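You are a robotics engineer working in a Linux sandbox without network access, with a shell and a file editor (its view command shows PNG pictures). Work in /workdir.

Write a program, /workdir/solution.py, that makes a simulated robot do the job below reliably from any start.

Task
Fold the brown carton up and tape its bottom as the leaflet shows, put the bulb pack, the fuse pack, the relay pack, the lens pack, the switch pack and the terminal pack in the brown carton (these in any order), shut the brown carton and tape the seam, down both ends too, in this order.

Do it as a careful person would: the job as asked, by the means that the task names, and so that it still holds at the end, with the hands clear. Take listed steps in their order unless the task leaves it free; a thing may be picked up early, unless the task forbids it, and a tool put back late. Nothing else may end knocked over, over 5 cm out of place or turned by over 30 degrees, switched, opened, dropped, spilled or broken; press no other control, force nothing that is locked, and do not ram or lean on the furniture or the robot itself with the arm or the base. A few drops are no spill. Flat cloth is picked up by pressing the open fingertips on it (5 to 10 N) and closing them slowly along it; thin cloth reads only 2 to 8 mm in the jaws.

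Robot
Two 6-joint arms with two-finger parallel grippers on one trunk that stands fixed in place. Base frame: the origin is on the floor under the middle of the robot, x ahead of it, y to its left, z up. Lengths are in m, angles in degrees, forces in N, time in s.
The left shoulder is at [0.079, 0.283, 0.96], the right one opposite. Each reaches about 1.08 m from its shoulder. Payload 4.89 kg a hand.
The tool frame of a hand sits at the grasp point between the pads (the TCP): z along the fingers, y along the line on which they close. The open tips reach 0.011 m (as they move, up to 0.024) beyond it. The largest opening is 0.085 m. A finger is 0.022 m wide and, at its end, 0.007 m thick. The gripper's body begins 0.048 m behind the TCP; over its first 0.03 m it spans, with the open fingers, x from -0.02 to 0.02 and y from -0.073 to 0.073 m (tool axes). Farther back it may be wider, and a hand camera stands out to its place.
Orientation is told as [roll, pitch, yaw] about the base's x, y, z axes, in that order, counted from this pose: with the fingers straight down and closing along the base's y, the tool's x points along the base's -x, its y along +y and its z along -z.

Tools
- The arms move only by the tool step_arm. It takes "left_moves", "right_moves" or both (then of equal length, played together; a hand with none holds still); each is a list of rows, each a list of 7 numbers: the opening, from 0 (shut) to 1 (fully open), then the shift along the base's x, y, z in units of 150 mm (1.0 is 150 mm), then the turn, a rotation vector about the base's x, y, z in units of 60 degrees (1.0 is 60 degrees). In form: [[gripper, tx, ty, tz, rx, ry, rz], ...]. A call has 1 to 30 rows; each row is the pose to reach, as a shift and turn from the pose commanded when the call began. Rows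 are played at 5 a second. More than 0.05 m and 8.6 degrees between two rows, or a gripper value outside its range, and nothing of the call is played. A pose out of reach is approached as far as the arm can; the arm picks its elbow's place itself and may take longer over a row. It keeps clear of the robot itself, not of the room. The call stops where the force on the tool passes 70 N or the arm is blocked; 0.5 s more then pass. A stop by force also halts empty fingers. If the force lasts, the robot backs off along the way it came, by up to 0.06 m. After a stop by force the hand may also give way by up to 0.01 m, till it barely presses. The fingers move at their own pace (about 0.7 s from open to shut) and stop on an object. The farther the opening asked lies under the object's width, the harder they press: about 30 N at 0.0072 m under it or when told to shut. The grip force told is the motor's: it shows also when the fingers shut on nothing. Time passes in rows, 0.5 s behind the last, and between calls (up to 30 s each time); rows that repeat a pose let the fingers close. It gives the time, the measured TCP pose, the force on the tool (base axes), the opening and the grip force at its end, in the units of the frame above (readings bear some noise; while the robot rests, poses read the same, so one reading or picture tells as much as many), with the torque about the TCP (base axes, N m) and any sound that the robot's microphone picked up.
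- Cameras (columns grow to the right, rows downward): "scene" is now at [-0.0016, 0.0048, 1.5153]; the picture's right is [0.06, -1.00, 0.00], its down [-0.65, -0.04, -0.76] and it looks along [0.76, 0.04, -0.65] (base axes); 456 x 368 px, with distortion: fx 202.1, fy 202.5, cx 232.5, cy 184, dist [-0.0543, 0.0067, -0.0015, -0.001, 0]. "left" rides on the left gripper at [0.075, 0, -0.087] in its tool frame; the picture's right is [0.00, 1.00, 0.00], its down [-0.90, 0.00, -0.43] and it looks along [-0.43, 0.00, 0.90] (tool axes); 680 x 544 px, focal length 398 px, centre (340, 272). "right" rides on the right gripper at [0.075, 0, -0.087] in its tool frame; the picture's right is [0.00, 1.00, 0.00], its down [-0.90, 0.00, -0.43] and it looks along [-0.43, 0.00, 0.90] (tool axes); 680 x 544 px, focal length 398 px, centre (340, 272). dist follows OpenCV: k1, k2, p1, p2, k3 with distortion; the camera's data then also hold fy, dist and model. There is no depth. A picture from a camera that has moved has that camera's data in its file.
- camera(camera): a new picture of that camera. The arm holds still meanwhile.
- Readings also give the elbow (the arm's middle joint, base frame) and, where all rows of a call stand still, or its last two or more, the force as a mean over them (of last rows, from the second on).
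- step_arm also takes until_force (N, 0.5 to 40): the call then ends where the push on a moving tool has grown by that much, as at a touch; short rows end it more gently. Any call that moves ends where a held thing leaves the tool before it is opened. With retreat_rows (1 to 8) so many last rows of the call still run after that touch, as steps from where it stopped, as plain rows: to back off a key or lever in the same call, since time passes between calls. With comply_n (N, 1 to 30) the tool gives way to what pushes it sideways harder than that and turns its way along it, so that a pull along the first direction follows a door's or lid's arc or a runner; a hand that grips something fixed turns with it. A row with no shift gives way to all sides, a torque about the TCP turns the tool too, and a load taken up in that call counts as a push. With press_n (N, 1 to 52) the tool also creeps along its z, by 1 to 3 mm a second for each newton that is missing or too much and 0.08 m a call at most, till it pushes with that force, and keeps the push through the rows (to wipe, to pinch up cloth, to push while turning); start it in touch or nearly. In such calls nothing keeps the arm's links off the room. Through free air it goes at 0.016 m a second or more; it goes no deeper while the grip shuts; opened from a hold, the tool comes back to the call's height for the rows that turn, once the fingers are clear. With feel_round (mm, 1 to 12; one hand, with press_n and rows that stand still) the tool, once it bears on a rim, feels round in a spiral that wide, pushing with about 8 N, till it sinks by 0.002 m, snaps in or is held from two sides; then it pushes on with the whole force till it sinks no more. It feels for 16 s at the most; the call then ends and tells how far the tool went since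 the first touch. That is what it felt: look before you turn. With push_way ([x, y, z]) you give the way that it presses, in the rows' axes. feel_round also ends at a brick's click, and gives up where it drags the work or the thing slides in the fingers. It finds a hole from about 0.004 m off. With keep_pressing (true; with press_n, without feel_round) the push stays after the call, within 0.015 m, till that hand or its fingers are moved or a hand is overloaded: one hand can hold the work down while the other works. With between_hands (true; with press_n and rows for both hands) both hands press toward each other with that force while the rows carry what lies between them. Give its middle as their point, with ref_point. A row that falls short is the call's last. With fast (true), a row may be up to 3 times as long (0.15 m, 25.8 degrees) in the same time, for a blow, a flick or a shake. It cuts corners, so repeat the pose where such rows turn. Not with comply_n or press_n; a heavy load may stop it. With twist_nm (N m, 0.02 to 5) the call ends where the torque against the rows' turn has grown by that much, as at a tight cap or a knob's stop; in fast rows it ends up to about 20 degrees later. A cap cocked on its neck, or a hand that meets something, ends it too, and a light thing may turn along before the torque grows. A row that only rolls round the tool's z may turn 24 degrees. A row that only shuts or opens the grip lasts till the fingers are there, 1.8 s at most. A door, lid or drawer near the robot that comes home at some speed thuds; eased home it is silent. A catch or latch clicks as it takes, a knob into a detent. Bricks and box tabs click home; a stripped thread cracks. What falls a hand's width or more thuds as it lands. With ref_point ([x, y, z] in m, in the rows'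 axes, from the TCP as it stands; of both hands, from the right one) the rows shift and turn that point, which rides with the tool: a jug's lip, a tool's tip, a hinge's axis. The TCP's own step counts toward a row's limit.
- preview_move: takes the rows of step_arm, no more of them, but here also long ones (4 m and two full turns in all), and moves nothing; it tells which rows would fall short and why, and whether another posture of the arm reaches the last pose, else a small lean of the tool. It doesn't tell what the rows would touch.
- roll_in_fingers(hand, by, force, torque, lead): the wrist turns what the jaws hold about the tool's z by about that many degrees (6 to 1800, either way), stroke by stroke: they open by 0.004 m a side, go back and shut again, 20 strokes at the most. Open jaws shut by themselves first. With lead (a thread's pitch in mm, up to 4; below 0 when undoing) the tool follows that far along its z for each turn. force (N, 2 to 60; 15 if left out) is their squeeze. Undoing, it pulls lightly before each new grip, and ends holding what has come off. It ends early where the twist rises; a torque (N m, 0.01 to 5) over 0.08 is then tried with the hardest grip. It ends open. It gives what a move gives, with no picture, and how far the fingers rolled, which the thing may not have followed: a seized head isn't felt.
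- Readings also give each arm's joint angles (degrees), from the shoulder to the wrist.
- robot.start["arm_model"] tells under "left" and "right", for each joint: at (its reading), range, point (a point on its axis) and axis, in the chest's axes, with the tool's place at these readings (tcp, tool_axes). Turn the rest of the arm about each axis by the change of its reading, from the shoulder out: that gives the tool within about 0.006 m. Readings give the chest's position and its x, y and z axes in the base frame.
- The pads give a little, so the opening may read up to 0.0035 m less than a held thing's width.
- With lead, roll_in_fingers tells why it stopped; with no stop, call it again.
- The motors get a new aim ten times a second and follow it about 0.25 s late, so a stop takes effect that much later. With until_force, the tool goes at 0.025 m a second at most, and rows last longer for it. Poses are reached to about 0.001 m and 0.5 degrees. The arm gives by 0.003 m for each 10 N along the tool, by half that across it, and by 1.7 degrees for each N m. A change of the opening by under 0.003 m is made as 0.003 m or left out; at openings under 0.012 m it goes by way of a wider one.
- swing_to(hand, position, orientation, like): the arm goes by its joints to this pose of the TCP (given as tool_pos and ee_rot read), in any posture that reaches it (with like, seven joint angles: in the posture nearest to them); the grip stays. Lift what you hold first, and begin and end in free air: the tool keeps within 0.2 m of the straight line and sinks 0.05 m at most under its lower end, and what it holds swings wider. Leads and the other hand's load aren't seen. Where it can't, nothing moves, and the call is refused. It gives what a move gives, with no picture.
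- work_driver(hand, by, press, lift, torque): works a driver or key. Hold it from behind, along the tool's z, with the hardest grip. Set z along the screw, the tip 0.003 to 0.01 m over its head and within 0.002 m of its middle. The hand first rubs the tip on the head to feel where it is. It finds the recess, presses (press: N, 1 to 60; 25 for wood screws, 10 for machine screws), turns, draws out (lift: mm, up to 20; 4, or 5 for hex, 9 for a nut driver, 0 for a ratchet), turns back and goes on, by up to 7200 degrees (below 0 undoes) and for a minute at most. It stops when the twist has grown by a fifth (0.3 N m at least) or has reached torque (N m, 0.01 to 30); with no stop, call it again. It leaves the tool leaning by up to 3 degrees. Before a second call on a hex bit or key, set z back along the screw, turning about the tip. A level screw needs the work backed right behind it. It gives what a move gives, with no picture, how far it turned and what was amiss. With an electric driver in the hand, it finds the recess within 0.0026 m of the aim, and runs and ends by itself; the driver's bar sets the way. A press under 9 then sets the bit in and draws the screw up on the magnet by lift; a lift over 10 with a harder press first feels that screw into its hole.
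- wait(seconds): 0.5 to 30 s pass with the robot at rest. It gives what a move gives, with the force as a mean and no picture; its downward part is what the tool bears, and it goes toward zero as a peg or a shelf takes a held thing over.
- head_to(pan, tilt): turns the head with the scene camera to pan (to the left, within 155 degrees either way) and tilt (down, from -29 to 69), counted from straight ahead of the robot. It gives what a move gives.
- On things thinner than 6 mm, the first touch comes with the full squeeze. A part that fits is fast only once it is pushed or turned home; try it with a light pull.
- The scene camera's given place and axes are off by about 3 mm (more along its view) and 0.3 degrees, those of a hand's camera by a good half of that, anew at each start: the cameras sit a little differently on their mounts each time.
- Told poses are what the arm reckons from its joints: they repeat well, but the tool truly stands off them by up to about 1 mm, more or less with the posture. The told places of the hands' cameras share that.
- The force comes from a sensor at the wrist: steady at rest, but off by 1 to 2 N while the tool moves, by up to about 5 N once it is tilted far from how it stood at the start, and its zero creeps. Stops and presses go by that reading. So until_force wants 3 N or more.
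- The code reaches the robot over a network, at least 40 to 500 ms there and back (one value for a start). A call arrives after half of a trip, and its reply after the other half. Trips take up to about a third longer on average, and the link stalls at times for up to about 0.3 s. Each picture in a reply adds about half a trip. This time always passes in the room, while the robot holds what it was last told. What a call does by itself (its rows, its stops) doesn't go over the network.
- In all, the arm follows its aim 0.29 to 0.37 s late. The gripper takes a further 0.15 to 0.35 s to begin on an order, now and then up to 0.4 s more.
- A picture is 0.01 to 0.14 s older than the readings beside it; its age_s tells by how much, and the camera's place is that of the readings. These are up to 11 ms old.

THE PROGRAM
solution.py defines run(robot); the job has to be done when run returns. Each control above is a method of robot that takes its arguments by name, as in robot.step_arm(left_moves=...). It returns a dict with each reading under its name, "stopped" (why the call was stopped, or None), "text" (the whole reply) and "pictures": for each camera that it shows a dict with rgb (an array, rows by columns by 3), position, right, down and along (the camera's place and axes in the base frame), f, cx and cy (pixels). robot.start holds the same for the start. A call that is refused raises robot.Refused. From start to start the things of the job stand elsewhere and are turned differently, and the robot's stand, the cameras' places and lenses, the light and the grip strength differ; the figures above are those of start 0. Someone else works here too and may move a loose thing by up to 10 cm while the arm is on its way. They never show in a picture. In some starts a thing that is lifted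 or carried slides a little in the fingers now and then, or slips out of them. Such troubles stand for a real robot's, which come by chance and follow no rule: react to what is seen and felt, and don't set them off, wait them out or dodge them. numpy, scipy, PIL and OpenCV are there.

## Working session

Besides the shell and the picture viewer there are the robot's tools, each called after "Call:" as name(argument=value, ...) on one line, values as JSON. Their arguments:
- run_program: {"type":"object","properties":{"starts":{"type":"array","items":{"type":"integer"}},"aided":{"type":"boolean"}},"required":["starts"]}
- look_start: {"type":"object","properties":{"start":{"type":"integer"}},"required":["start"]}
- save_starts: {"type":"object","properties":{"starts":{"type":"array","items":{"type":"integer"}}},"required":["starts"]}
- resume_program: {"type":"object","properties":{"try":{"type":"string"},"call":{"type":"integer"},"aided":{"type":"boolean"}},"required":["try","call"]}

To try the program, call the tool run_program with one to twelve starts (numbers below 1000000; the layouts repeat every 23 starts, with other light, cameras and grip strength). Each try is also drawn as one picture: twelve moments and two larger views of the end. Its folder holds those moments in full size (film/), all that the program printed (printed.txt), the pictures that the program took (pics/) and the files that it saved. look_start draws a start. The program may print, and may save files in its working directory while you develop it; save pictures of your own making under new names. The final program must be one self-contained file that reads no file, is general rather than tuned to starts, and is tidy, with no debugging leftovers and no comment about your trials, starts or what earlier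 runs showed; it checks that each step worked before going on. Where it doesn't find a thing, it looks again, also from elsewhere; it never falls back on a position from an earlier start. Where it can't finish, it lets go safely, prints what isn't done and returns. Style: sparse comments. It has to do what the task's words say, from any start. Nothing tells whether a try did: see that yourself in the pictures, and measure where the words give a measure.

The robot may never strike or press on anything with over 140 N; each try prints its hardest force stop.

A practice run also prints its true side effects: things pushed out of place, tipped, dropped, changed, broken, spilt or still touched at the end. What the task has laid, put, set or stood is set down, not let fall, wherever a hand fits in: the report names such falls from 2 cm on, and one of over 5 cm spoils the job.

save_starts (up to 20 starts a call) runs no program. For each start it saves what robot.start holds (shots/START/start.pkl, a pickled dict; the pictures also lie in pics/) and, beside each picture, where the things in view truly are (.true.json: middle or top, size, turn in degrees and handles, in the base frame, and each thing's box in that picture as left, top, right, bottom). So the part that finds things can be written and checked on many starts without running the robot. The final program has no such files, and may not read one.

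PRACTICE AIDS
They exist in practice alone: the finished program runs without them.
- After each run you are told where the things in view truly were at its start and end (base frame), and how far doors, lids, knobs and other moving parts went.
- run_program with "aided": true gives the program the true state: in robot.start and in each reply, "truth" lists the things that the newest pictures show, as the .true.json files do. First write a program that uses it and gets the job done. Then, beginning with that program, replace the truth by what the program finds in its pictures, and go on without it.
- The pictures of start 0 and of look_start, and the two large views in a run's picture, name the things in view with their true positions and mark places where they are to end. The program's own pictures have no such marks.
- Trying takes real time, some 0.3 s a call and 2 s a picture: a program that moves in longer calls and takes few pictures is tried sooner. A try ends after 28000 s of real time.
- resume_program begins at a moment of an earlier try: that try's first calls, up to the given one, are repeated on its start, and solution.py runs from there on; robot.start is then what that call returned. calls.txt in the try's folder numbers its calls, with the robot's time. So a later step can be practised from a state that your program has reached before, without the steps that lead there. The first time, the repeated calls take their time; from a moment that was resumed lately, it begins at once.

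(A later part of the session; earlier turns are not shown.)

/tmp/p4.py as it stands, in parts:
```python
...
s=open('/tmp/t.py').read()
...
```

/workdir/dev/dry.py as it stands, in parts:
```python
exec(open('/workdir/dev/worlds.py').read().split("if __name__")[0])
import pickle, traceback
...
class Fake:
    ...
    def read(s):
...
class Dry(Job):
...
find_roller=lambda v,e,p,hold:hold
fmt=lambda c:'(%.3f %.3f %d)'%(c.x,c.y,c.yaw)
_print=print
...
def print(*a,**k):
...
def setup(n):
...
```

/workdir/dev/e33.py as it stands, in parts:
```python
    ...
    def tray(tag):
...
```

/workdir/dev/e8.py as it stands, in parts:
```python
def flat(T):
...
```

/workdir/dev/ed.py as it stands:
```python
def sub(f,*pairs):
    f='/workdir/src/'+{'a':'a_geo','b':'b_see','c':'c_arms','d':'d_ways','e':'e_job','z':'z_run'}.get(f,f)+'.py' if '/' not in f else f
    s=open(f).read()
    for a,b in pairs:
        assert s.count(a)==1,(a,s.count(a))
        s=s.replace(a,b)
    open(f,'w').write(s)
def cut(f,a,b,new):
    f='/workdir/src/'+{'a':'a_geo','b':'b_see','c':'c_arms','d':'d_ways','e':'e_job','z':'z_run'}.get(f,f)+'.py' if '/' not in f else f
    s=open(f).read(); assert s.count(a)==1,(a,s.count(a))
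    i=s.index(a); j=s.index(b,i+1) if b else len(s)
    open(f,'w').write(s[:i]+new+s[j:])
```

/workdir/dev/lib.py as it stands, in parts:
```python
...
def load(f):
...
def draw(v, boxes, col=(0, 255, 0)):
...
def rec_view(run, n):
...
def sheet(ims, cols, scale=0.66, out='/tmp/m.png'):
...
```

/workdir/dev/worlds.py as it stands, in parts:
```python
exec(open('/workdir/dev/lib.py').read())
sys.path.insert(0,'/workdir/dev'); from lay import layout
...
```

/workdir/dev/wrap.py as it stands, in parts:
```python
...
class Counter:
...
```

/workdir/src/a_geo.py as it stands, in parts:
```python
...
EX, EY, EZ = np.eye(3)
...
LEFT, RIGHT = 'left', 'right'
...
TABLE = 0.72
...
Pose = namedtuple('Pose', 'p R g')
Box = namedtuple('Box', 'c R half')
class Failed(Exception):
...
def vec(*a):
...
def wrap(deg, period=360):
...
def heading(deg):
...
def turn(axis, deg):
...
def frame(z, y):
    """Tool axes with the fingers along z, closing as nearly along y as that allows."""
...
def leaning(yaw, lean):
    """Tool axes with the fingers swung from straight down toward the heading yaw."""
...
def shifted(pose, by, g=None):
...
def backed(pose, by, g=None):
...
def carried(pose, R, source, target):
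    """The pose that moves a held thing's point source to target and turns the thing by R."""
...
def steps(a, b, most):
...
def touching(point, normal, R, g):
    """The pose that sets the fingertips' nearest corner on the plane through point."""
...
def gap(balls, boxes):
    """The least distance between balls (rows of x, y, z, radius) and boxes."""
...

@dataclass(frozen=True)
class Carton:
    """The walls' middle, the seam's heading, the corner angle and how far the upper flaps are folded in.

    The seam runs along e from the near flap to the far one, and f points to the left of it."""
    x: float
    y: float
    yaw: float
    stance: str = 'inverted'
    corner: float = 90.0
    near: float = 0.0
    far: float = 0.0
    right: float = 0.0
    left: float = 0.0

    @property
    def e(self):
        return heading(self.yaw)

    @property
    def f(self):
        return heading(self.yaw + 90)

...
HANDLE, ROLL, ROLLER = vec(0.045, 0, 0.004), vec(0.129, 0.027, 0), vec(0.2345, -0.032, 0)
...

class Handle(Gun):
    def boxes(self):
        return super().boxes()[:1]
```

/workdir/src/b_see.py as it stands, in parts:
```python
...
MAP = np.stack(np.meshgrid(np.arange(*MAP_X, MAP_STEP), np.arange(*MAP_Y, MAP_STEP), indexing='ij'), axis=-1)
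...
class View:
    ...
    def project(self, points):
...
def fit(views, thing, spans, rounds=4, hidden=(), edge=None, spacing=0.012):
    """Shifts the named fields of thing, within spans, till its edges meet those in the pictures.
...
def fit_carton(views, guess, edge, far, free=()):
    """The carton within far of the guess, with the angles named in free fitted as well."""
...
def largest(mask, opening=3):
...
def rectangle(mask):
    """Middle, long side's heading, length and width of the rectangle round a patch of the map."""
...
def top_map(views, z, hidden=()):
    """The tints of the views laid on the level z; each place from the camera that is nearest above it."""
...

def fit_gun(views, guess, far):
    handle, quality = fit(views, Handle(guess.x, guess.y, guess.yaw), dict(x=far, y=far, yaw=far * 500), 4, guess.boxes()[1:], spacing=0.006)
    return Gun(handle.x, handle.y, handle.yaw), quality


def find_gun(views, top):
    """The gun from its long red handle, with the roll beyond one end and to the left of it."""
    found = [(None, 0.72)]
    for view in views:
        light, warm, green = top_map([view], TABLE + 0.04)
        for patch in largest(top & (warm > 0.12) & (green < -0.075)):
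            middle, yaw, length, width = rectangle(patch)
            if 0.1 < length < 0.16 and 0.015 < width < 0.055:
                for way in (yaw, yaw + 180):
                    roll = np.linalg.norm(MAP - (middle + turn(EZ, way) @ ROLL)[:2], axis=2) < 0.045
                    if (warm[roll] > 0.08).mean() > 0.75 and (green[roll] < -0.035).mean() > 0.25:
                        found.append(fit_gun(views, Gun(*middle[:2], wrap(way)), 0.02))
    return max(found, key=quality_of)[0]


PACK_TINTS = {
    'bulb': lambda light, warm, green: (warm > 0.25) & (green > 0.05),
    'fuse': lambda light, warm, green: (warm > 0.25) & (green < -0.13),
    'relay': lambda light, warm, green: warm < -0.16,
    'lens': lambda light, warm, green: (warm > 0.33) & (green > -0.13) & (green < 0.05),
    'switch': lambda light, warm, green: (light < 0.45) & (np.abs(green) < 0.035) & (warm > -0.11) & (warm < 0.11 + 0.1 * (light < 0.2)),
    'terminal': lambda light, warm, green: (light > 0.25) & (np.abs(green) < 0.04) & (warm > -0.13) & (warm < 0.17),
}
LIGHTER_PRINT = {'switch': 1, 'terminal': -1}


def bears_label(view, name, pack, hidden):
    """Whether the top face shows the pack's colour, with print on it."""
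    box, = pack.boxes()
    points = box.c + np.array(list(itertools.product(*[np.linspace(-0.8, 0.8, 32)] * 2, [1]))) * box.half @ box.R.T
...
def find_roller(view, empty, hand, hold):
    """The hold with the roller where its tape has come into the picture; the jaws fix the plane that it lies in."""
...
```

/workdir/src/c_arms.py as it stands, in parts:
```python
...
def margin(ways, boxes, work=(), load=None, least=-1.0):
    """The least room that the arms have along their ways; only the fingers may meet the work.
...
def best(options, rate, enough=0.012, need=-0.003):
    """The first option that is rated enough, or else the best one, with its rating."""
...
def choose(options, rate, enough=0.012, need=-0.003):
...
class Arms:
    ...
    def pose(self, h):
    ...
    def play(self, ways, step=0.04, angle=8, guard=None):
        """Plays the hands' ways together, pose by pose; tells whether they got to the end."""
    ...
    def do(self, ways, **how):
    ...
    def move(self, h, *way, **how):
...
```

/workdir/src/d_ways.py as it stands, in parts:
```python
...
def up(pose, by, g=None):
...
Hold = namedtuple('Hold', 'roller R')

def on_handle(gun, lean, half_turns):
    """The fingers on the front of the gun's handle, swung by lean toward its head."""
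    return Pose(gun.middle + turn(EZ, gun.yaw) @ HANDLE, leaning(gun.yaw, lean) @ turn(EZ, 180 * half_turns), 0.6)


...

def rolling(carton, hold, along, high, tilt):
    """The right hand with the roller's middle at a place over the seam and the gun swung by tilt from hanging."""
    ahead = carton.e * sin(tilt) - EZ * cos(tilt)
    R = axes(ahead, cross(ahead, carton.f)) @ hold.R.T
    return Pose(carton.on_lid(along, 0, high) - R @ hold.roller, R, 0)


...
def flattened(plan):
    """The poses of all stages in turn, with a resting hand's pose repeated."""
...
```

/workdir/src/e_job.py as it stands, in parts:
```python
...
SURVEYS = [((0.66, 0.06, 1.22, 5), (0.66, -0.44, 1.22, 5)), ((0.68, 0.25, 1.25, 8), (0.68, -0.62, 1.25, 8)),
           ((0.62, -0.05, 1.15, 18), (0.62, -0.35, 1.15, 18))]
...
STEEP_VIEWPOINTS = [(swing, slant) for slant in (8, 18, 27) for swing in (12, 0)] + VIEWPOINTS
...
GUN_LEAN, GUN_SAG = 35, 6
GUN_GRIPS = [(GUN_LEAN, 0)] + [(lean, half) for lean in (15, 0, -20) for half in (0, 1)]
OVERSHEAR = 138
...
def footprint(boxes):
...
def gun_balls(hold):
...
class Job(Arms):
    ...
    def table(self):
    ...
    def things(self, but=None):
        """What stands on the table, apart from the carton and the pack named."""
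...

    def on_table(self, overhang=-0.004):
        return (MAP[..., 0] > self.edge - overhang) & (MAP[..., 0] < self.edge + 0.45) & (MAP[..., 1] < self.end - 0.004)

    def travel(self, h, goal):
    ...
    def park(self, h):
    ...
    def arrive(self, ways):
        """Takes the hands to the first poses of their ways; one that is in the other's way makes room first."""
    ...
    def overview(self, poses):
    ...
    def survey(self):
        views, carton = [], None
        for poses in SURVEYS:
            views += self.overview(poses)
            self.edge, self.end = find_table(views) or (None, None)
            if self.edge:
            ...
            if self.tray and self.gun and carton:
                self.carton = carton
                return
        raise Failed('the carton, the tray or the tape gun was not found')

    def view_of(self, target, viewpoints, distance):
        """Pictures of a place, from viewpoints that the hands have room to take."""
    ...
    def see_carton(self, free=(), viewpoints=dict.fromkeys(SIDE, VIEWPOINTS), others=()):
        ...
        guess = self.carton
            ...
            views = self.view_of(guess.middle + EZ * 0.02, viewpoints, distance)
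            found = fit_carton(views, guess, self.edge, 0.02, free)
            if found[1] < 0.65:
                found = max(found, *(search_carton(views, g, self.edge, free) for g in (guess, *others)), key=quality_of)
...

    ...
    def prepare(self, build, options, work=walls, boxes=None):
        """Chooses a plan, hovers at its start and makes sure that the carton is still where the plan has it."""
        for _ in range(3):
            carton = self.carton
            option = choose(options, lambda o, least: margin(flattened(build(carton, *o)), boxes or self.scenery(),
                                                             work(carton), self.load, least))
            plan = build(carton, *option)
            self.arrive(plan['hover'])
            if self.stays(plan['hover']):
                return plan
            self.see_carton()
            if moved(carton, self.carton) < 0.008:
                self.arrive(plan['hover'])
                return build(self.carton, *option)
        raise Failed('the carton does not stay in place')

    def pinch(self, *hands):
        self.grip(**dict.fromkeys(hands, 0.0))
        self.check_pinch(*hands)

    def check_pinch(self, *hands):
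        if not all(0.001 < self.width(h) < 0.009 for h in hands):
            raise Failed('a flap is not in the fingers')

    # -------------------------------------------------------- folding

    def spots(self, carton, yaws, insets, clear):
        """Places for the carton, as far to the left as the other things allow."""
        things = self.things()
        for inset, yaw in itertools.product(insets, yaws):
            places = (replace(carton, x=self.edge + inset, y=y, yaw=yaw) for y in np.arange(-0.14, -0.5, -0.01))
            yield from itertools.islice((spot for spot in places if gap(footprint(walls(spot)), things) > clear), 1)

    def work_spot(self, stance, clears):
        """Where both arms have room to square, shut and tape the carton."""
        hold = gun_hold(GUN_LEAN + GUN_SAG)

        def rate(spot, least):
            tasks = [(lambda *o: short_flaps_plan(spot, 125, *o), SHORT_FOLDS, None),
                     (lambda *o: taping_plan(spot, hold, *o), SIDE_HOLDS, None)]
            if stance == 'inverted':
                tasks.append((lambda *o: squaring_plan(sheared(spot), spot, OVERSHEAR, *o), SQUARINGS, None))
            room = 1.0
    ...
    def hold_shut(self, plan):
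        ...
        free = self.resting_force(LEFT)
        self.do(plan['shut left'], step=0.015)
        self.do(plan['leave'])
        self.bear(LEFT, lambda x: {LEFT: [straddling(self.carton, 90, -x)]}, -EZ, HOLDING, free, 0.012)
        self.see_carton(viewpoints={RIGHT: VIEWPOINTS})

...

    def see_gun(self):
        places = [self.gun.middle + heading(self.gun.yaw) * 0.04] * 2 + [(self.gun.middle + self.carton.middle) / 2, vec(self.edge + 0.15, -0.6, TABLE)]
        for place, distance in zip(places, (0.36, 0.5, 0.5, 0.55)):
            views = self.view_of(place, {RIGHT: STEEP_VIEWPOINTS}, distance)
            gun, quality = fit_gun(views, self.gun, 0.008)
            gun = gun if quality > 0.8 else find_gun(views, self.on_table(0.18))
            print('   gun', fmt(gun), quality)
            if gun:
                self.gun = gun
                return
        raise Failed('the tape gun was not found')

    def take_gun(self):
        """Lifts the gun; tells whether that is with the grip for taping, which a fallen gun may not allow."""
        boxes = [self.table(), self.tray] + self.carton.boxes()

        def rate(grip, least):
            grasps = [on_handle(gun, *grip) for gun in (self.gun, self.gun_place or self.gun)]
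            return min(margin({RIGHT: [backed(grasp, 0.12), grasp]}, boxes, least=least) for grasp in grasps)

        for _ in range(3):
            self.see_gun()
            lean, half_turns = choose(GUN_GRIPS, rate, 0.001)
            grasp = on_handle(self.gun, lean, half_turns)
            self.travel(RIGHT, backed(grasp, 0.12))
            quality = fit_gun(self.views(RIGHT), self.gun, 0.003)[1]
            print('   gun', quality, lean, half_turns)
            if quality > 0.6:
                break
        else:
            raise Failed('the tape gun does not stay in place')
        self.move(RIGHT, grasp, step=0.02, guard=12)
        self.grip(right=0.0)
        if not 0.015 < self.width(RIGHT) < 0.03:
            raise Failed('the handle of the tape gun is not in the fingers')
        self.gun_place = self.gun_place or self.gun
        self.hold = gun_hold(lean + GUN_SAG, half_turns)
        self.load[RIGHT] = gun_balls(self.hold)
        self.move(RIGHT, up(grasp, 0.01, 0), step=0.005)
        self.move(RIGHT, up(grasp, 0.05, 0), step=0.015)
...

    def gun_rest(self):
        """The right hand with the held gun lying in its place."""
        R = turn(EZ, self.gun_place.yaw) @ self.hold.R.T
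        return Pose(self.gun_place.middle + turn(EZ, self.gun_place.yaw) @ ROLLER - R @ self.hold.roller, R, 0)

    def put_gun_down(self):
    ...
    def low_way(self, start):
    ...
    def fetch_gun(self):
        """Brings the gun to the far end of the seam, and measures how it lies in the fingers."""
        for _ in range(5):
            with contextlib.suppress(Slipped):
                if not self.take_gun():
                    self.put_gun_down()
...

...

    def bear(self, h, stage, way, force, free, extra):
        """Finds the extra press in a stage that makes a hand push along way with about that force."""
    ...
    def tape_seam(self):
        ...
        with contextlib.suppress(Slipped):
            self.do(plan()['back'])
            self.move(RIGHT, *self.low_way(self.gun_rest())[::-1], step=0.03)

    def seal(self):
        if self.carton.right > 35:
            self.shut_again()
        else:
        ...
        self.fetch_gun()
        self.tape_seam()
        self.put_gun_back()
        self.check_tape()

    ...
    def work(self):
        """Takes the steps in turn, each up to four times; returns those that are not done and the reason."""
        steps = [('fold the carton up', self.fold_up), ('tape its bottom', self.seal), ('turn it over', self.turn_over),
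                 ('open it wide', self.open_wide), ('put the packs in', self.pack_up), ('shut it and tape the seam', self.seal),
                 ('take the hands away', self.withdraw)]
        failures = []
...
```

View /tmp/m.png

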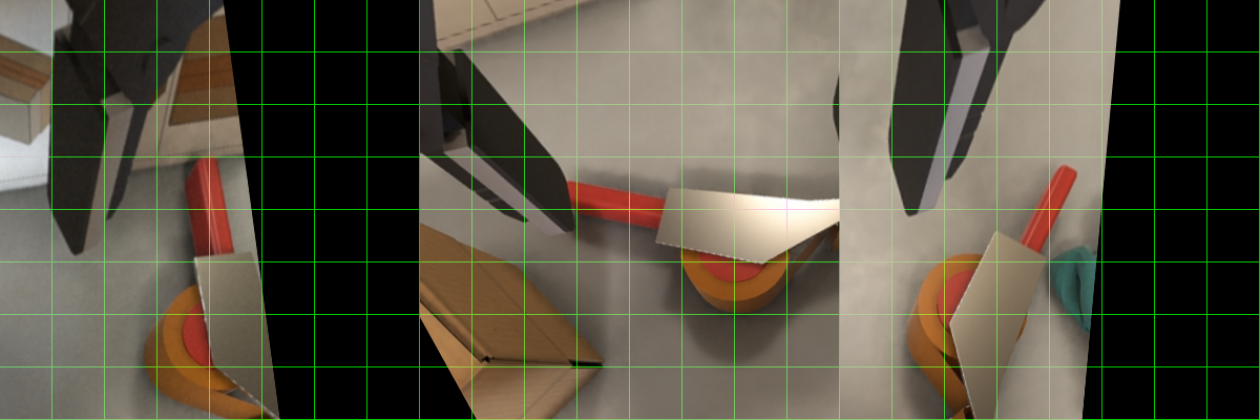

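```bash
cd /workdir && for r in runs/046* runs/047*; do echo ${r#runs/} $(grep -o 'drop [0-9]* \[[^]]*\] [^#]*#[0-9]*' $r/printed.txt | sed 's/\[.*\]//' | tr '\n' ';'); done; cat > /tmp/g.py <<'E'
exec(open('/workdir/dev/lib.py').read())
ims=[]
for run,n in (('047_start0',114),('047_start0',117),('047_start5',112),('047_start5',115),('046_start1',108),('046_start0',114),('046_start2',110),('046_start5',99)):
    v=rec_view(run,n); im=v.rgb.clip(0,255).astype(np.uint8).copy(); cv2.putText(im,run+' %d'%n,(10,30),0,1,(255,255,0),2); ims.append(im)
sheet(ims,4,.47)
E
python3 /tmp/g.py
```

```text
046_start0
046_start1
046_start11
046_start12
046_start2
046_start3
046_start5
046_start8
047_start0 drop 13 (0.7537 -0.5316 32.6) #114;drop 19 (0.8573 -0.3706 -123.2) #138;
047_start11 drop 15 (0.7277 -0.4903 -82.7) #106;
047_start2 drop 13 (0.8271 -0.5378 -45.2) #119;
047_start5 drop 10 (0.6453 -0.4986 -5.6) #115;drop 16 (0.7312 -0.4770 -98.7) #138;
```

View /tmp/m.png

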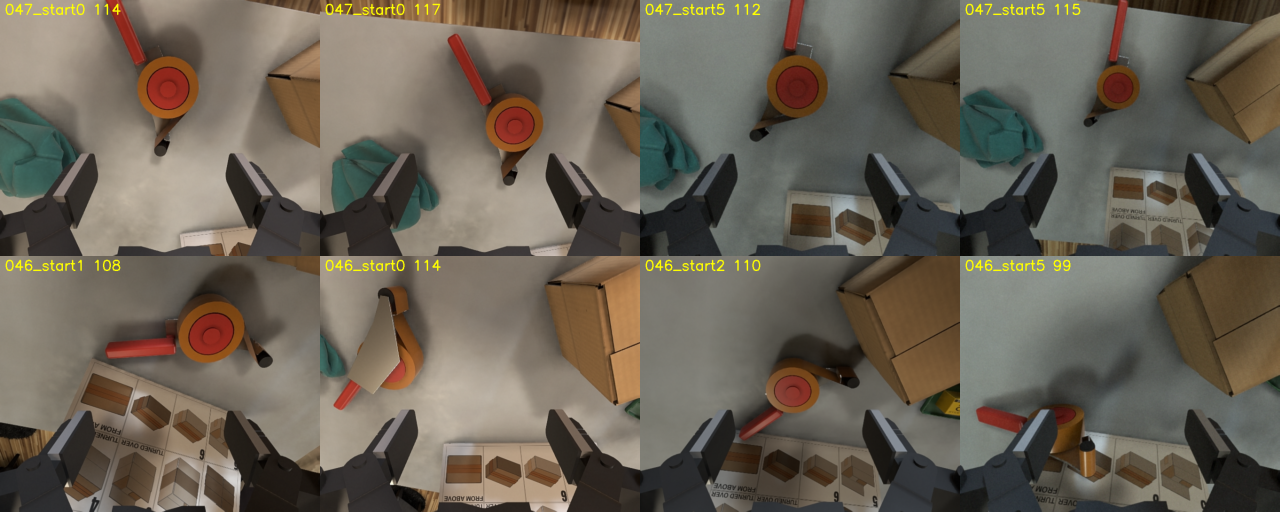

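```bash
cd /workdir && cp -r src /tmp/src_w7 && python3 - <<'E'
exec(open('/workdir/dev/ed.py').read())
cut('a','@dataclass(frozen=True)\nclass Gun:','class Handle(Gun):','''@dataclass(frozen=True)
class Gun:
    """The handle's middle and heading; side is -1 where the gun lies upside down, with its plate on top."""
    x: float
    y: float
    yaw: float
    side: int = 1

    @property
    def middle(self):
        return vec(self.x, self.y, TABLE + 0.029)

    def at(self, point):
        return self.middle + turn(EZ, self.yaw) @ (point * (1, self.side, 1))

    def boxes(self):
        parts = [(0.005, 0, 0.066, 0.011, 0.017), (0.129, 0.027, 0.055, 0.055, 0.029), (0.21, -0.015, 0.04, 0.035, 0.029)]
        parts += [(0.08, 0.005, 0.052, 0.028, 0.029)] * (self.side < 0)
        return [Box(self.at(vec(x, y, 0)), turn(EZ, self.yaw), vec(*half)) for x, y, *half in parts]


''')
cut('b','def fit_gun(','PACK_TINTS = {','''def fit_gun(views, guess, far):
    handle, quality = fit(views, Handle(**vars(guess)), dict(x=far, y=far, yaw=far * 500), 4, guess.boxes()[1:], spacing=0.006)
    return Gun(**vars(handle)), quality


def find_gun(views, top):
    """The gun from its long red handle, with the roll beyond one end; the roll's red hub is covered if it lies upside down."""
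    found = [(None, 0.72)]
    for view in views:
        light, warm, green = top_map([view], TABLE + 0.04)
        for patch in largest(top & (warm > 0.12) & (green < -0.075)):
            middle, yaw, length, width = rectangle(patch)
            for way, side in itertools.product((yaw, yaw + 180), (1, -1)) if 0.06 < length < 0.16 and 0.015 < width < 0.055 else ():
                gun = Gun(*(middle + heading(way) * (0.064 - length / 2))[:2], wrap(way), side)
                roll, rim, plate = (np.linalg.norm(MAP - gun.at(ROLL + EY * y)[:2], axis=2) < r for y, r in ((0, 0.045), (0.04, 0.02), (-0.02, 0.02)))
                if side > 0:
                    likely = length > 0.1 and (warm[roll] > 0.08).mean() > 0.75 and (green[roll] < -0.035).mean() > 0.25
                else:
                    likely = (warm[rim] > 0.22).mean() > 0.3 and (warm[plate] < 0.18).mean() > 0.5
                if likely:
                    found.append(fit_gun(views, gun, 0.02))
    return max(found, key=quality_of)[0]


def find_roll(view, region, hidden):
    """The middle of the orange tape roll, however the gun lies."""
    light, warm, green = top_map([view], TABLE + 0.07, hidden)
    for patch in largest(region & (warm > 0.3) & (light > 0.2), 13):
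        middle, _, length, _ = rectangle(patch)
        if 0.06 < length < 0.17:
            return middle + EZ * (TABLE + 0.058)


''')
cut('d','def on_handle(','def rolling(','''def on_handle(gun, lean, half_turns=0, place=HANDLE):
    """The fingers on the gun's handle, swung by lean toward its head."""
    return Pose(gun.at(place), leaning(gun.yaw, lean) @ turn(EZ, 180 * half_turns), 0.6)


def gun_hold(lean):
    """The roller and the gun's axes in the tool frame."""
    R = on_handle(Gun(0, 0, 0), lean).R.T
    return Hold(R @ (ROLLER - HANDLE), R)


def gun_between(gun, goal, t):
    """The gun on its way to goal, turning about its roll, and so that its handle does not swing to the back on the right."""
    yaw = goal.yaw + (wrap(gun.yaw + 45) - 45 - goal.yaw) * (1 - t)
    x, y, _ = gun.at(ROLL) + (goal.at(ROLL) - gun.at(ROLL)) * t - Gun(0, 0, yaw, gun.side).at(ROLL)
    return Gun(x, y, yaw, gun.side)


def handling_plan(way):
    """The right hand takes hold at the first pose of a way and lets go at its last."""
    return {'hover': {RIGHT: [backed(way[0], 0.09)]}, 'reach': {RIGHT: way[:1]}, 'carry': {RIGHT: [pose._replace(g=0) for pose in way]},
            'leave': {RIGHT: way[-1:] * 4 + [backed(way[-1], 0.09)]}}


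def sliding_plan(gun, goal, lean, half_turns):
    """Takes the gun to goal by its handle, without lifting its head off the table."""
    way = [on_handle(gun_between(gun, goal, t), lean, half_turns, HANDLE - EX * 0.04) for t in np.linspace(0, 1, 16)]
    return handling_plan(way[:1] + [up(pose, 0.003) for pose in way] + way[-1:])


def righting_plan(gun):
    """The level hand takes the end of the handle, beyond the table's edge, and tips the gun over the rim of its roll."""
    ahead, right = heading(gun.yaw), heading(gun.yaw - 90)
    way = [Pose(gun.middle - ahead * 0.03, frame(ahead, -EZ), 0.9)]
    for across in (0.08, 0.138):
        rim = gun.middle + right * across - EZ * 0.029
        way += [carried(way[-1], turn(ahead, angle), rim, rim) for angle in steps(0, 90, 10)]
    return handling_plan(way)


def raking_plan(roll, goal, yaw, lean):
    """The shut fingers come down on the gun's roll and draw it to goal."""
    first, last = (touching(vec(*p[:2], roll[2]), EZ, leaning(yaw, lean), 0) for p in (roll, goal))
    return {'hover': {RIGHT: [up(first, 0.08)]}, 'touch': {RIGHT: [up(first, -0.012)]}, 'draw': {RIGHT: [first, last]},
            'leave': {RIGHT: [up(last, 0.08)]}}


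''')
sub('e',("GUN_GRIPS = [(GUN_LEAN, 0)] + [(lean, half) for lean in (15, 0, -20) for half in (0, 1)]",
 "GUN_GRIPS = list(itertools.product((0, 20, -15, 35), (0, 1)))\nRAKINGS = [(yaw, lean) for lean in (0, 20, 35, 50) for yaw in (0, 30, -30, 60)]"),
 ("                self.carton = carton\n                return\n        raise Failed('the carton, the tray","                self.carton, self.gun_place = carton, self.gun\n                return\n        raise Failed('the carton, the tray"))
cut('e','    def see_gun(self):','    def gun_rest(self):','''    def see_gun(self):
        """Measures the gun anew, looking farther round if need be; gives the pictures if it is not found lying flat."""
        places = [self.gun.at(HANDLE)] * 2 + [(self.gun.middle + self.carton.middle) / 2, vec(self.edge + 0.15, -0.6, TABLE)]
        views = []
        for place, distance in zip(places, (0.36, 0.5, 0.5, 0.55)):
            views += self.view_of(place, {RIGHT: STEEP_VIEWPOINTS}, distance)
            gun, quality = fit_gun(views[-1:], self.gun, 0.008)
            gun = gun if quality > 0.8 and gun.side > 0 else find_gun(views[-1:], self.on_table(0.18))
            print('   #%d gun' % self.robot.n, gun, quality)
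            if gun:
                self.gun = gun
                return []
        return views

    def take_gun(self):
        for _ in range(3):
            if self.see_gun() or self.gun.side < 0:
                raise Failed('the tape gun does not lie ready')
            grasp = on_handle(self.gun, GUN_LEAN)
            if margin({RIGHT: [backed(grasp, 0.12), grasp]}, [self.table(), self.tray] + self.carton.boxes()) < -0.003:
                raise Failed('there is no room to take the tape gun')
            self.travel(RIGHT, backed(grasp, 0.12))
            if fit_gun(self.views(RIGHT), self.gun, 0.003)[1] > 0.6:
                break
        else:
            raise Failed('the tape gun does not stay in place')
        self.move(RIGHT, grasp, step=0.02, guard=12)
        self.grip_handle()
        self.gun_place, self.hold = self.gun, gun_hold(GUN_LEAN + GUN_SAG)
        self.load[RIGHT] = gun_balls(self.hold)
        self.move(RIGHT, up(grasp, 0.01, 0), step=0.005)
        self.move(RIGHT, up(grasp, 0.05, 0), step=0.015)

    def grip_handle(self):
        self.grip(right=0.0)
        if not 0.015 < self.width(RIGHT) < 0.042:
            raise Failed('the handle of the tape gun is not in the fingers')

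''')
cut('e','        for _ in range(5):\n            with contextlib.suppress(Slipped):\n                if not self.take_gun','    def bear(','''        for _ in range(3):
            self.take_gun()
            empty, = self.views(LEFT)
            self.move(RIGHT, *self.low_way(self.aim[RIGHT]), step=0.03)
            hold = find_roller(*self.views(LEFT), empty, self.pose(RIGHT), self.hold)
            print('   hold', hold and '%.4f %.1f' % (np.linalg.norm(hold.roller), np.degrees(np.arccos(-hold.R[0, 0]))))
            if hold:
                self.hold, self.load[RIGHT] = hold, gun_balls(hold)
                return
            self.put_gun_back()
        raise Failed('the roller of the tape gun is not seen')

    def put_gun_back(self):
        self.move(RIGHT, *self.low_way(self.gun_rest())[::-1], step=0.03)
        self.put_gun_down()

    def restore_gun(self):
        """Brings a fallen gun back to its place, the right way up."""
        for _ in range(8):
            if self.gun is self.gun_place:
                return
            self.park(LEFT)
            views = self.see_gun()
            goal = self.gun_place if self.gun.side > 0 else Gun(self.edge - 0.012, self.carton.y - 0.29, 0, -1)
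            if views:
                rolls = (find_roll(view, self.on_table() & (MAP[..., 1] > -0.8), self.carton.boxes() + self.things()[-2:]) for view in views)
                self.rake_gun(next((roll for roll in rolls if roll is not None), None))
            elif math.dist(self.gun.at(ROLL), goal.at(ROLL)) + math.dist(self.gun.middle, goal.middle) > 0.03:
                self.slide_gun(goal)
            elif self.gun.side < 0:
                self.handle_gun(righting_plan(self.gun), Gun(self.gun.x, self.gun.y - 0.218, 0))
            else:
                self.gun_place = self.gun
        raise Failed('the tape gun does not get back to its place')

    def handle_gun(self, plan, goal):
        self.arrive(plan['hover'])
        self.do(plan['reach'], step=0.02, guard=12)
        self.grip_handle()
        self.do(plan['carry'], step=0.015, angle=6, guard=25)
        self.do(plan['leave'], step=0.02)
        self.gun = replace(goal)

    def slide_gun(self, goal):
        boxes = [self.table(), self.tray] + self.carton.boxes()
        gaps = [gap(footprint(gun_between(self.gun, goal, t).boxes()), boxes[1:]) for t in np.linspace(0, 1, 16)]
        grip, _ = best(GUN_GRIPS, lambda o, least: margin(flattened(sliding_plan(self.gun, goal, *o)), boxes, least=least), 0.003)
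        print('   slide', grip, np.round([gaps[0], min(gaps)], 3))
        if grip and min(gaps) > min(0.005, gaps[0] - 0.004):
            self.handle_gun(sliding_plan(self.gun, goal, *grip), goal)
        else:
            self.rake_gun(self.gun.at(ROLL + EZ * 0.029))

    def rake_gun(self, roll):
        """Draws the gun by its roll to where there is room all round it."""
        if roll is None:
            raise Failed('the tape gun was not found')
        goal, boxes = vec(self.edge + 0.12, self.carton.y - 0.37, roll[2]), [self.table(), self.tray] + self.carton.boxes()
        print('   rake', roll, goal)
        plan = raking_plan(roll, goal, *choose(RAKINGS, lambda o, least: margin(flattened(raking_plan(roll, goal, *o)), boxes, least=least)))
        self.arrive(plan['hover'])
        if not self.play(plan['touch'], step=0.01, guard=6):
            deeper = self.aim[RIGHT].p[2] - 0.004 - plan['draw'][RIGHT][0].p[2]
            self.play({RIGHT: [up(pose, deeper) for pose in plan['draw'][RIGHT]]}, step=0.01)
        self.move(RIGHT, up(self.aim[RIGHT], 0.08))
        self.gun = replace(self.gun, x=self.gun.x + goal[0] - self.gun.at(ROLL)[0], y=self.gun.y + goal[1] - self.gun.at(ROLL)[1])

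''')
sub('e',("""            self.do(plan()['back'])
            self.move(RIGHT, *self.low_way(self.gun_rest())[::-1], step=0.03)
""","""            self.do(plan()['back'])
            self.put_gun_back()
"""),("    def seal(self):\n","    def seal(self):\n        self.restore_gun()\n"),("        self.tape_seam()\n        self.put_gun_back()\n","        self.tape_seam()\n"),
("step=0.015)\n            self.put_gun_back()\n","step=0.015)\n            self.put_gun_down()\n"),
("""('tape its bottom', self.seal), ('turn it over', self.turn_over),
                 ('open it wide', self.open_wide), ('put the packs in', self.pack_up), ('shut it and tape the seam', self.seal),
                 ('take the hands away', self.withdraw)]""","""('tape its bottom', self.seal), ('put the tape gun aside', self.restore_gun),
                 ('turn the carton over', self.turn_over), ('open it wide', self.open_wide), ('put the packs in', self.pack_up),
                 ('shut it and tape the seam', self.seal), ('put the tape gun back', self.restore_gun), ('take the hands away', self.withdraw)]"""),
("""            found = fit_carton(views, guess, self.edge, 0.02, free)
""","""            found = max((fit_carton(views, g, self.edge, 0.02, free) for g in (guess, *others)), key=quality_of)
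"""),
("self.gun.middle + heading(self.gun.yaw) * 0.04" ,"XX") if False else ("self.gun_place.middle + turn(EZ, self.gun_place.yaw) @ ROLLER","self.gun_place.at(ROLLER)"))
E
dev/build; cat > /tmp/g.py <<'E'
exec(open('/workdir/dev/lib.py').read())
for run,ns,edge in (('048_start12',(127,130,133,136),.584),('047_start0',(114,129,132,135,138),.676),('046_start0',(114,117,120,123),.676),('046_start2',(110,113),.676),('046_start5',(99,102,105,108),.584),('047_start5',(112,115,129,132),.584),('047_start11',(97,100,103),.584),('046_start8',(99,102),.63)):
    for n in ns:
        v=rec_view(run,n); top=(MAP[...,0]>edge-.18)&(MAP[...,0]<edge+.45)&(MAP[...,1]<.2)
        S=pickle.load(open(sorted(glob.glob('/workdir/runs/%s/state_*'%run))[-1],'rb')); c=Carton(**S['carton'][2]); tray=Box(**S['tray'][2])
        g=find_gun([v],top); r=find_roll(v,top&(MAP[...,0]>edge)&(MAP[...,1]>-.8),c.boxes()+[tray._replace(half=tray.half+(0,0,.03))])
        print(run,n,g and '%.3f %.3f %.0f %d roll %s'%(g.x,g.y,g.yaw,g.side,g.at(ROLL)[:2].round(3)),r)
E
python3 /tmp/g.py
```

```text
2115 lines
048_start12 127 None [ 0.87  -0.442  0.778]
048_start12 130 None None
048_start12 133 None [ 0.834 -0.456  0.778]
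048_start12 136 None None
047_start0 114 0.776 -0.517 33 1 roll [ 0.87  -0.425] [ 0.846 -0.443  0.778]
047_start0 129 0.952 -0.304 -102 -1 roll [ 0.899 -0.425] [ 0.871 -0.395  0.778]
047_start0 132 0.956 -0.288 -102 -1 roll [ 0.903 -0.408] [ 0.863 -0.396  0.778]
047_start0 135 0.959 -0.283 -102 -1 roll [ 0.906 -0.403] None
047_start0 138 0.957 -0.292 -103 -1 roll [ 0.901 -0.411] [ 0.863  -0.4159  0.778 ]
046_start0 114 None None
046_start0 117 None None
046_start0 120 None None
046_start0 123 1.095 -0.561 153 -1 roll [ 0.993 -0.478] None
046_start2 110 None [ 0.9457 -0.3949  0.778 ]
046_start2 113 1.085 -0.461 143 1 roll [ 0.966 -0.404] [ 0.971 -0.407  0.778]
046_start5 99 None [ 0.997 -0.388  0.778]
046_start5 102 None [ 0.995 -0.416  0.778]
046_start5 105 None [ 0.994 -0.412  0.778]
046_start5 108 None None
047_start5 112 None [ 0.765 -0.482  0.778]
047_start5 115 0.646 -0.498 -5 1 roll [ 0.777 -0.482] [ 0.765 -0.482  0.778]
047_start5 129 None [ 0.686 -0.519  0.778]
047_start5 132 0.565 -0.469 -34 1 roll [ 0.687 -0.518] [ 0.685 -0.519  0.778]
047_start11 97 None [ 0.707 -0.524  0.778]
047_start11 100 0.576 -0.521 -13 1 roll [ 0.708 -0.524] [ 0.707 -0.525  0.778]
047_start11 103 0.604 -0.528 -11 1 roll [ 0.735 -0.527] [ 0.707 -0.52   0.778]
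046_start8 99 None None
046_start8 102 None None
```

```bash
cd /workdir && cat > /tmp/g.py <<'E'
exec(open('/workdir/dev/lib.py').read())
@dataclass(frozen=True)
class H3:
    x:float;y:float;yaw:float;z:float=0;pitch:float=0;roll:float=0
    def all(s):
        R=turn(EZ,s.yaw)@turn(EY,s.pitch)@turn(EX,s.roll); m=vec(s.x,s.y,TABLE+.029+s.z)
        return [Box(m+R@vec(x,-y,0),R,vec(*h)) for x,y,*h in [(0.005, 0, 0.066, 0.011, 0.017), (0.129, 0.027, 0.055, 0.055, 0.029), (0.21, -0.015, 0.04, 0.035, 0.029),(0.08, 0.005, 0.052, 0.028, 0.029)]]
    def boxes(s): return s.all()[:1]
ims=[]
for run,ns,g in (('047_start0',(129,132,135,138),H3(.956,-.29,-102)),('048_start12',(127,130,133,136),H3(.985,-.47,-175)),('046_start0',(114,117,120,123),H3(1.085,-.555,153))):
    vs=[rec_view(run,n) for n in ns]
    for far in (.025,.01,.004):
        g,q=fit(vs,g,dict(x=far,y=far,yaw=far*400,z=far,pitch=far*400),4,g.all()[1:],spacing=.006)
    print(run,g,q)
    for v in vs:
        im=draw(v,g.all()); m=np.rint(v.project(vec(g.x,g.y,.75)+heading(g.yaw)*.06)).astype(int); x0=int(np.clip(m[0]-130,0,420)); y0=int(np.clip(m[1]-110,0,324))
        ims.append(im[y0:y0+220,x0:x0+260])
sheet(ims,4,1.2)
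E
python3 /tmp/g.py
```

```text
047_start0 H3(x=0.9656111336290024, y=-0.2798291816352347, yaw=-102.58259376855983, z=-0.015353160583096282, pitch=-1.1970300483342822, roll=0) 0.9363274856832968
048_start12 H3(x=1.0182552756222296, y=-0.4889012809688308, yaw=-171.3566775392853, z=-0.00917776527673861, pitch=-0.24375400983896872, roll=0) 0.920378575371308
046_start0 H3(x=1.1081553180678694, y=-0.5631496840128302, yaw=153.68354237088408, z=-0.015374675908515854, pitch=6.16012100090605, roll=0) 0.9390839597702935
```

View /tmp/m.png

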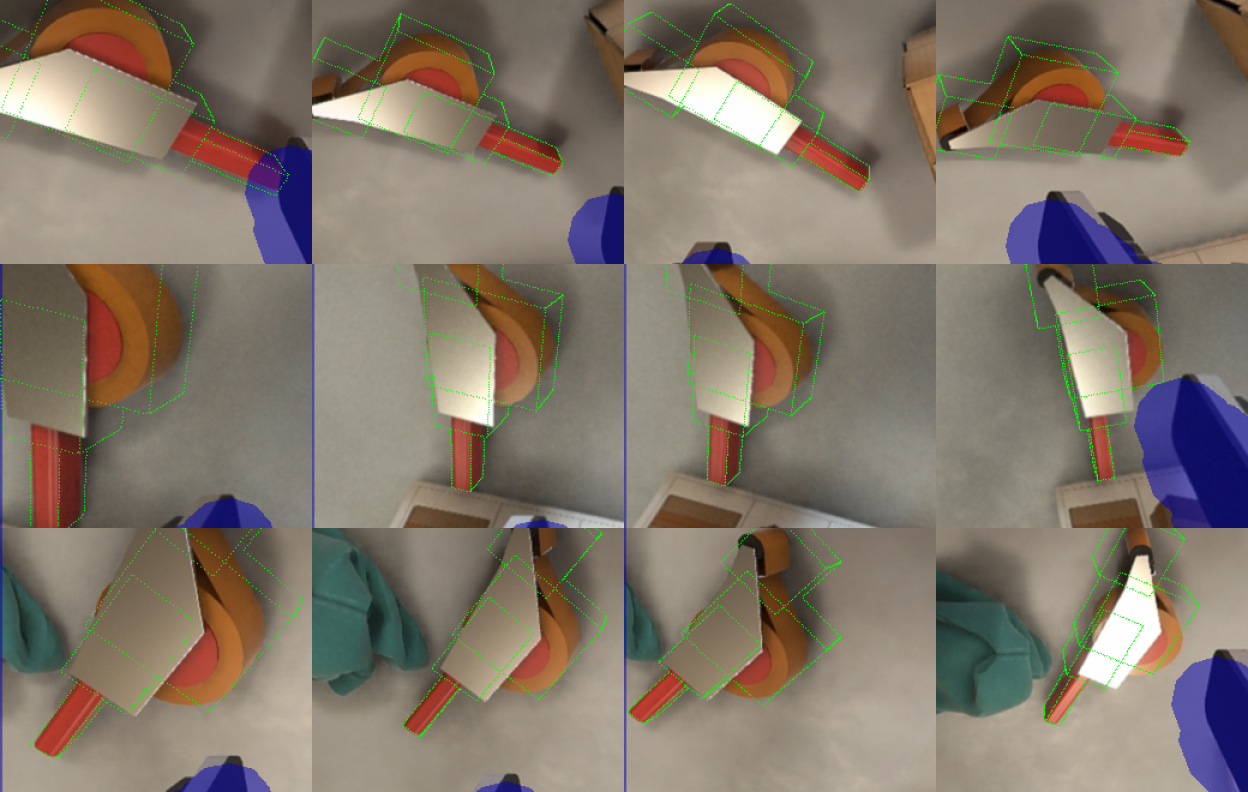

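```bash
cd /workdir && python3 - <<'E'
exec(open('/workdir/dev/ed.py').read())
cut('a','        parts = [(0.005, 0, 0.066','class Handle(Gun):','''        parts = [(0.005, 0, -0.011 * (self.side < 0), 0.066, 0.011, 0.017), (0.129, 0.027, 0, 0.055, 0.055, 0.029),
                 (0.21, -0.015, 0, 0.04, 0.035, 0.029)] + [(0.08, 0.005, 0, 0.052, 0.028, 0.029)] * (self.side < 0)
        return [Box(self.at(vec(*part[:3])), turn(EZ, self.yaw), vec(*part[3:])) for part in parts]


''')
cut('b','def find_gun(','def find_roll(','''def find_gun(views, top):
    """The gun from its long red handle, with the roll beyond one end; upside down, a plate covers most of the roll."""
    found = [(None, 0.72)]
    for view, side in itertools.product(views, (1, -1)):
        light, warm, green = top_map([view], TABLE + 0.034 + 0.006 * side)
        for patch in largest(top & (warm > 0.12) & (green < -0.075)):
            middle, yaw, length, width = rectangle(patch)
            cut_off = np.isnan(light[cv2.dilate(patch.astype(np.uint8), np.ones((5, 5))) > 0]).any()
            for way in (yaw, yaw + 180) if 0.06 < length < 0.16 and 0.015 < width < 0.055 and not cut_off else ():
                gun = Gun(*(middle + heading(way) * (length / 2 - 0.064))[:2], wrap(way), side)
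                roll, rim, plate = (np.linalg.norm(MAP - gun.at(ROLL + EY * y)[:2], axis=2) < r for y, r in ((0, 0.045), (0.04, 0.025), (-0.02, 0.025)))
                if side > 0:
                    likely = length > 0.1 and (warm[roll] > 0.08).mean() > 0.75 and (green[roll] < -0.035).mean() > 0.25
                else:
                    likely = (warm[rim] > 0.22).mean() > 0.2 and (warm[plate] < 0.2).mean() > 0.4
                if likely:
                    found.append(fit_gun(views, gun, 0.02))
    return max(found, key=quality_of)[0]


''')
sub('b',("(middle + heading(way) * (length / 2 - 0.064))","(middle + heading(way) * (0.064 - length / 2))"))
sub('d',("frame(ahead, -EZ), 0.9)]","frame(ahead, -EZ), 1)]"))
sub('e',("def on_table(self, overhang=-0.004):\n        return (MAP[..., 0] > self.edge - overhang) & (MAP[..., 0] < self.edge + 0.45)","def on_table(self, beyond=-0.004):\n        return (MAP[..., 0] > self.edge - beyond) & (MAP[..., 0] < self.edge + 0.45 + beyond)"),("Gun(self.edge - 0.012,","Gun(self.edge - 0.02,"))
E
cat > /tmp/g.py <<'E'
exec(open('/workdir/dev/lib.py').read())
for run,ns,edge in (('048_start12',(127,130,133,136),.584),('047_start0',(114,129,132,135,138),.676),('046_start0',(114,117,120,123),.676),('046_start2',(110,113),.676),('046_start5',(99,102,105,108),.584),('047_start5',(112,115,129,132),.584),('047_start11',(97,100,103),.584),('046_start1',(108,),.584)):
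    out=[]
    for n in ns:
        v=rec_view(run,n); top=(MAP[...,0]>edge-.18)&(MAP[...,0]<edge+.63)&(MAP[...,1]<.2)
        g=find_gun([v],top); out.append(g and '%.3f %.3f %.0f %d'%(g.x,g.y,g.yaw,g.side))
    print(run,out)
E
python3 /tmp/g.py
```

```text
048_start12 ['1.020 -0.490 -171 -1', '1.021 -0.489 -172 -1', '1.019 -0.490 -172 -1', '1.019 -0.488 -172 -1']
047_start0 [None, None, '0.962 -0.282 -103 -1', '0.965 -0.281 -101 -1', '0.964 -0.282 -104 -1']
046_start0 ['1.108 -0.561 152 -1', '1.109 -0.564 153 -1', '1.108 -0.563 153 -1', None]
046_start2 [None, '1.085 -0.461 142 1']
046_start5 [None, None, None, None]
047_start5 [None, None, None, None]
047_start11 [None, None, None]
046_start1 ['1.007 -0.357 113 1']
```

```bash
cd /workdir && python3 - <<'E'
exec(open('/workdir/dev/ed.py').read())
sub('a',('"""The handle\'s middle and heading; side is -1 where the gun lies upside down, with its plate on top."""','"""The handle\'s middle and heading; side is -1 if the gun lies upside down, and 0 if only its roll has been made out."""'))
sub('b',("0.015 < width < 0.055 and not cut_off","0.015 < width < 0.065 and not cut_off"))
cut('b','def find_roll(','PACK_TINTS = {','''def find_roll(view, region, hidden):
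    light, warm, green = top_map([view], TABLE + 0.06, hidden)
    for patch in largest(region & (warm > 0.3) & (light > 0.2), 13):
        middle, _, length, _ = rectangle(patch)
        if 0.06 < length < 0.17:
            return Gun(middle[0] - ROLL[0], middle[1], 0, 0)


''')
cut('e','    def see_gun(self):','            grasp = on_handle(self.gun, GUN_LEAN)','''    def see_gun(self):
        """Measures the gun anew, looking farther round if need be."""
        places = [self.gun.at(HANDLE)] * 2 + [(self.gun.middle + self.carton.middle) / 2, vec(self.edge + 0.15, -0.6, TABLE)]
        roll = None
        for place, distance in zip(places, (0.36, 0.5, 0.45, 0.55)):
            views = self.view_of(roll.at(ROLL) - EX * 0.04 if roll else place, {RIGHT: STEEP_VIEWPOINTS}, distance)
            gun, quality = fit_gun(views, self.gun, 0.008)
            gun = gun if quality > 0.8 and self.gun is self.gun_place else find_gun(views, self.on_table(0.18))
            print('   #%d gun' % self.robot.n, gun and (fmt(gun), gun.side), round(quality, 2), roll and fmt(roll))
            if gun:
                break
            roll = find_roll(*views, self.on_table() & (MAP[..., 1] > -0.8), self.carton.boxes() + self.things()[-2:]) or roll
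        if not gun and not roll:
            raise Failed('the tape gun was not found')
        self.gun = gun or roll

    def take_gun(self):
        for _ in range(3):
            self.see_gun()
            if self.gun.side < 1:
                raise Failed('the tape gun does not lie ready')
''')
cut('e','            views = self.see_gun()\n','    def handle_gun(','''            self.see_gun()
            gun = self.gun
            goal = Gun(self.edge - 0.02, self.carton.y - 0.29, 0, -1) if gun.side < 0 else self.gun_place
            if not gun.side:
                self.rake_gun()
            elif math.dist(gun.at(ROLL), goal.at(ROLL)) + math.dist(gun.middle, goal.middle) > 0.03:
                self.slide_gun(goal)
            elif gun.side < 0:
                self.handle_gun(righting_plan(gun), Gun(gun.x, gun.y - 0.218, gun.yaw))
            else:
                self.gun_place = gun
        raise Failed('the tape gun does not get back to its place')

''')
cut('e','            self.rake_gun(self.gun.at(ROLL + EZ * 0.029))','    def bear(','''            self.rake_gun()

    def rake_gun(self):
        """Draws the gun by its roll to where there is room all round it."""
        roll, boxes = self.gun.at(ROLL + EZ * 0.029), [self.table(), self.tray] + self.carton.boxes()
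        goal = vec(self.edge + 0.12, self.carton.y - 0.37, roll[2])
        print('   rake', roll, goal)
        plan = raking_plan(roll, goal, *choose(RAKINGS, lambda o, least: margin(flattened(raking_plan(roll, goal, *o)), boxes, least=least)))
        self.arrive(plan['hover'])
        if not self.play(plan['touch'], step=0.01, guard=6):
            self.play({RIGHT: [shifted(up(self.aim[RIGHT], -0.004), (goal - roll) * t) for t in (0, 1)]}, step=0.01)
        self.move(RIGHT, up(self.aim[RIGHT], 0.08))
        self.gun = replace(self.gun, x=self.gun.x + goal[0] - roll[0], y=self.gun.y + goal[1] - roll[1])

''')
sub('d',("""'touch': {RIGHT: [up(first, -0.012)]}, 'draw': {RIGHT: [first, last]},
            'leave': {RIGHT: [up(last, 0.08)]}}""","""'touch': {RIGHT: [up(first, -0.014)]}, 'draw': {RIGHT: [first, last]}}"""))
E
dev/build; cat > /tmp/g.py <<'E'
exec(open('/workdir/dev/dry.py').read().split("if __name__")[0])
import collections, random
fmt=lambda c:'(%.3f %.3f %d)'%(c.x,c.y,c.yaw)
Dry.see_gun=lambda s: s.view_of(s.gun.at(HANDLE),{RIGHT:STEEP_VIEWPOINTS},.36)
Dry.grip_handle=lambda s:s.grip(right=0.)
for n in (0,6,12,8):
  res=collections.Counter(); random.seed(n)
  for i in range(24):
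    j=setup(n); j.gun_place=j.gun; j.overview(SURVEYS[0]); j.carton=replace(j.work_spot('inverted',(.03,.018)),near=90,far=90,left=52,right=52)
    while 1:
        side=random.choice((1,-1)); yaw=random.uniform(-180,180); r=vec(j.edge+random.uniform(.04,.36),j.carton.y-random.uniform(.1,.45),0)
        g=Gun(*(r-Gun(0,0,yaw,side).at(ROLL))[:2],yaw,side)
        if gap(footprint(g.boxes()),j.carton.boxes())>0: break
    j.gun=g; log=[]
    for k in ('rake_gun','handle_gun'):
        setattr(j,k,(lambda k:lambda *a:(log.append(k[0]),getattr(Job,k)(j,*a)))(k))
    try: j.restore_gun(); res[''.join(log)]+=1
    except Exception as e: _print(n,fmt(g),side,r[:2].round(2),''.join(log),repr(e)[:70],[f.name for f in traceback.extract_tb(e.__traceback__)][2:5])
  _print(n,res)
E
time python3 /tmp/g.py
```

```text
2115 linesTraceback (most recent call last):
  File "/tmp/g.py", line 1, in <module>
    exec(open('/workdir/dev/dry.py').read().split("if __name__")[0])
    ~~~~^^^^^^^^^^^^^^^^^^^^^^^^^^^^^^^^^^^^^^^^^^^^^^^^^^^^^^^^^^^^
  File "<string>", line 1
    exec(open('/workdir/dev/worlds.py').read().split("
                                                     ^
SyntaxError: unterminated string literal (detected at line 1)

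real	0m0.037s
user	0m0.033s
sys	0m0.004s
```

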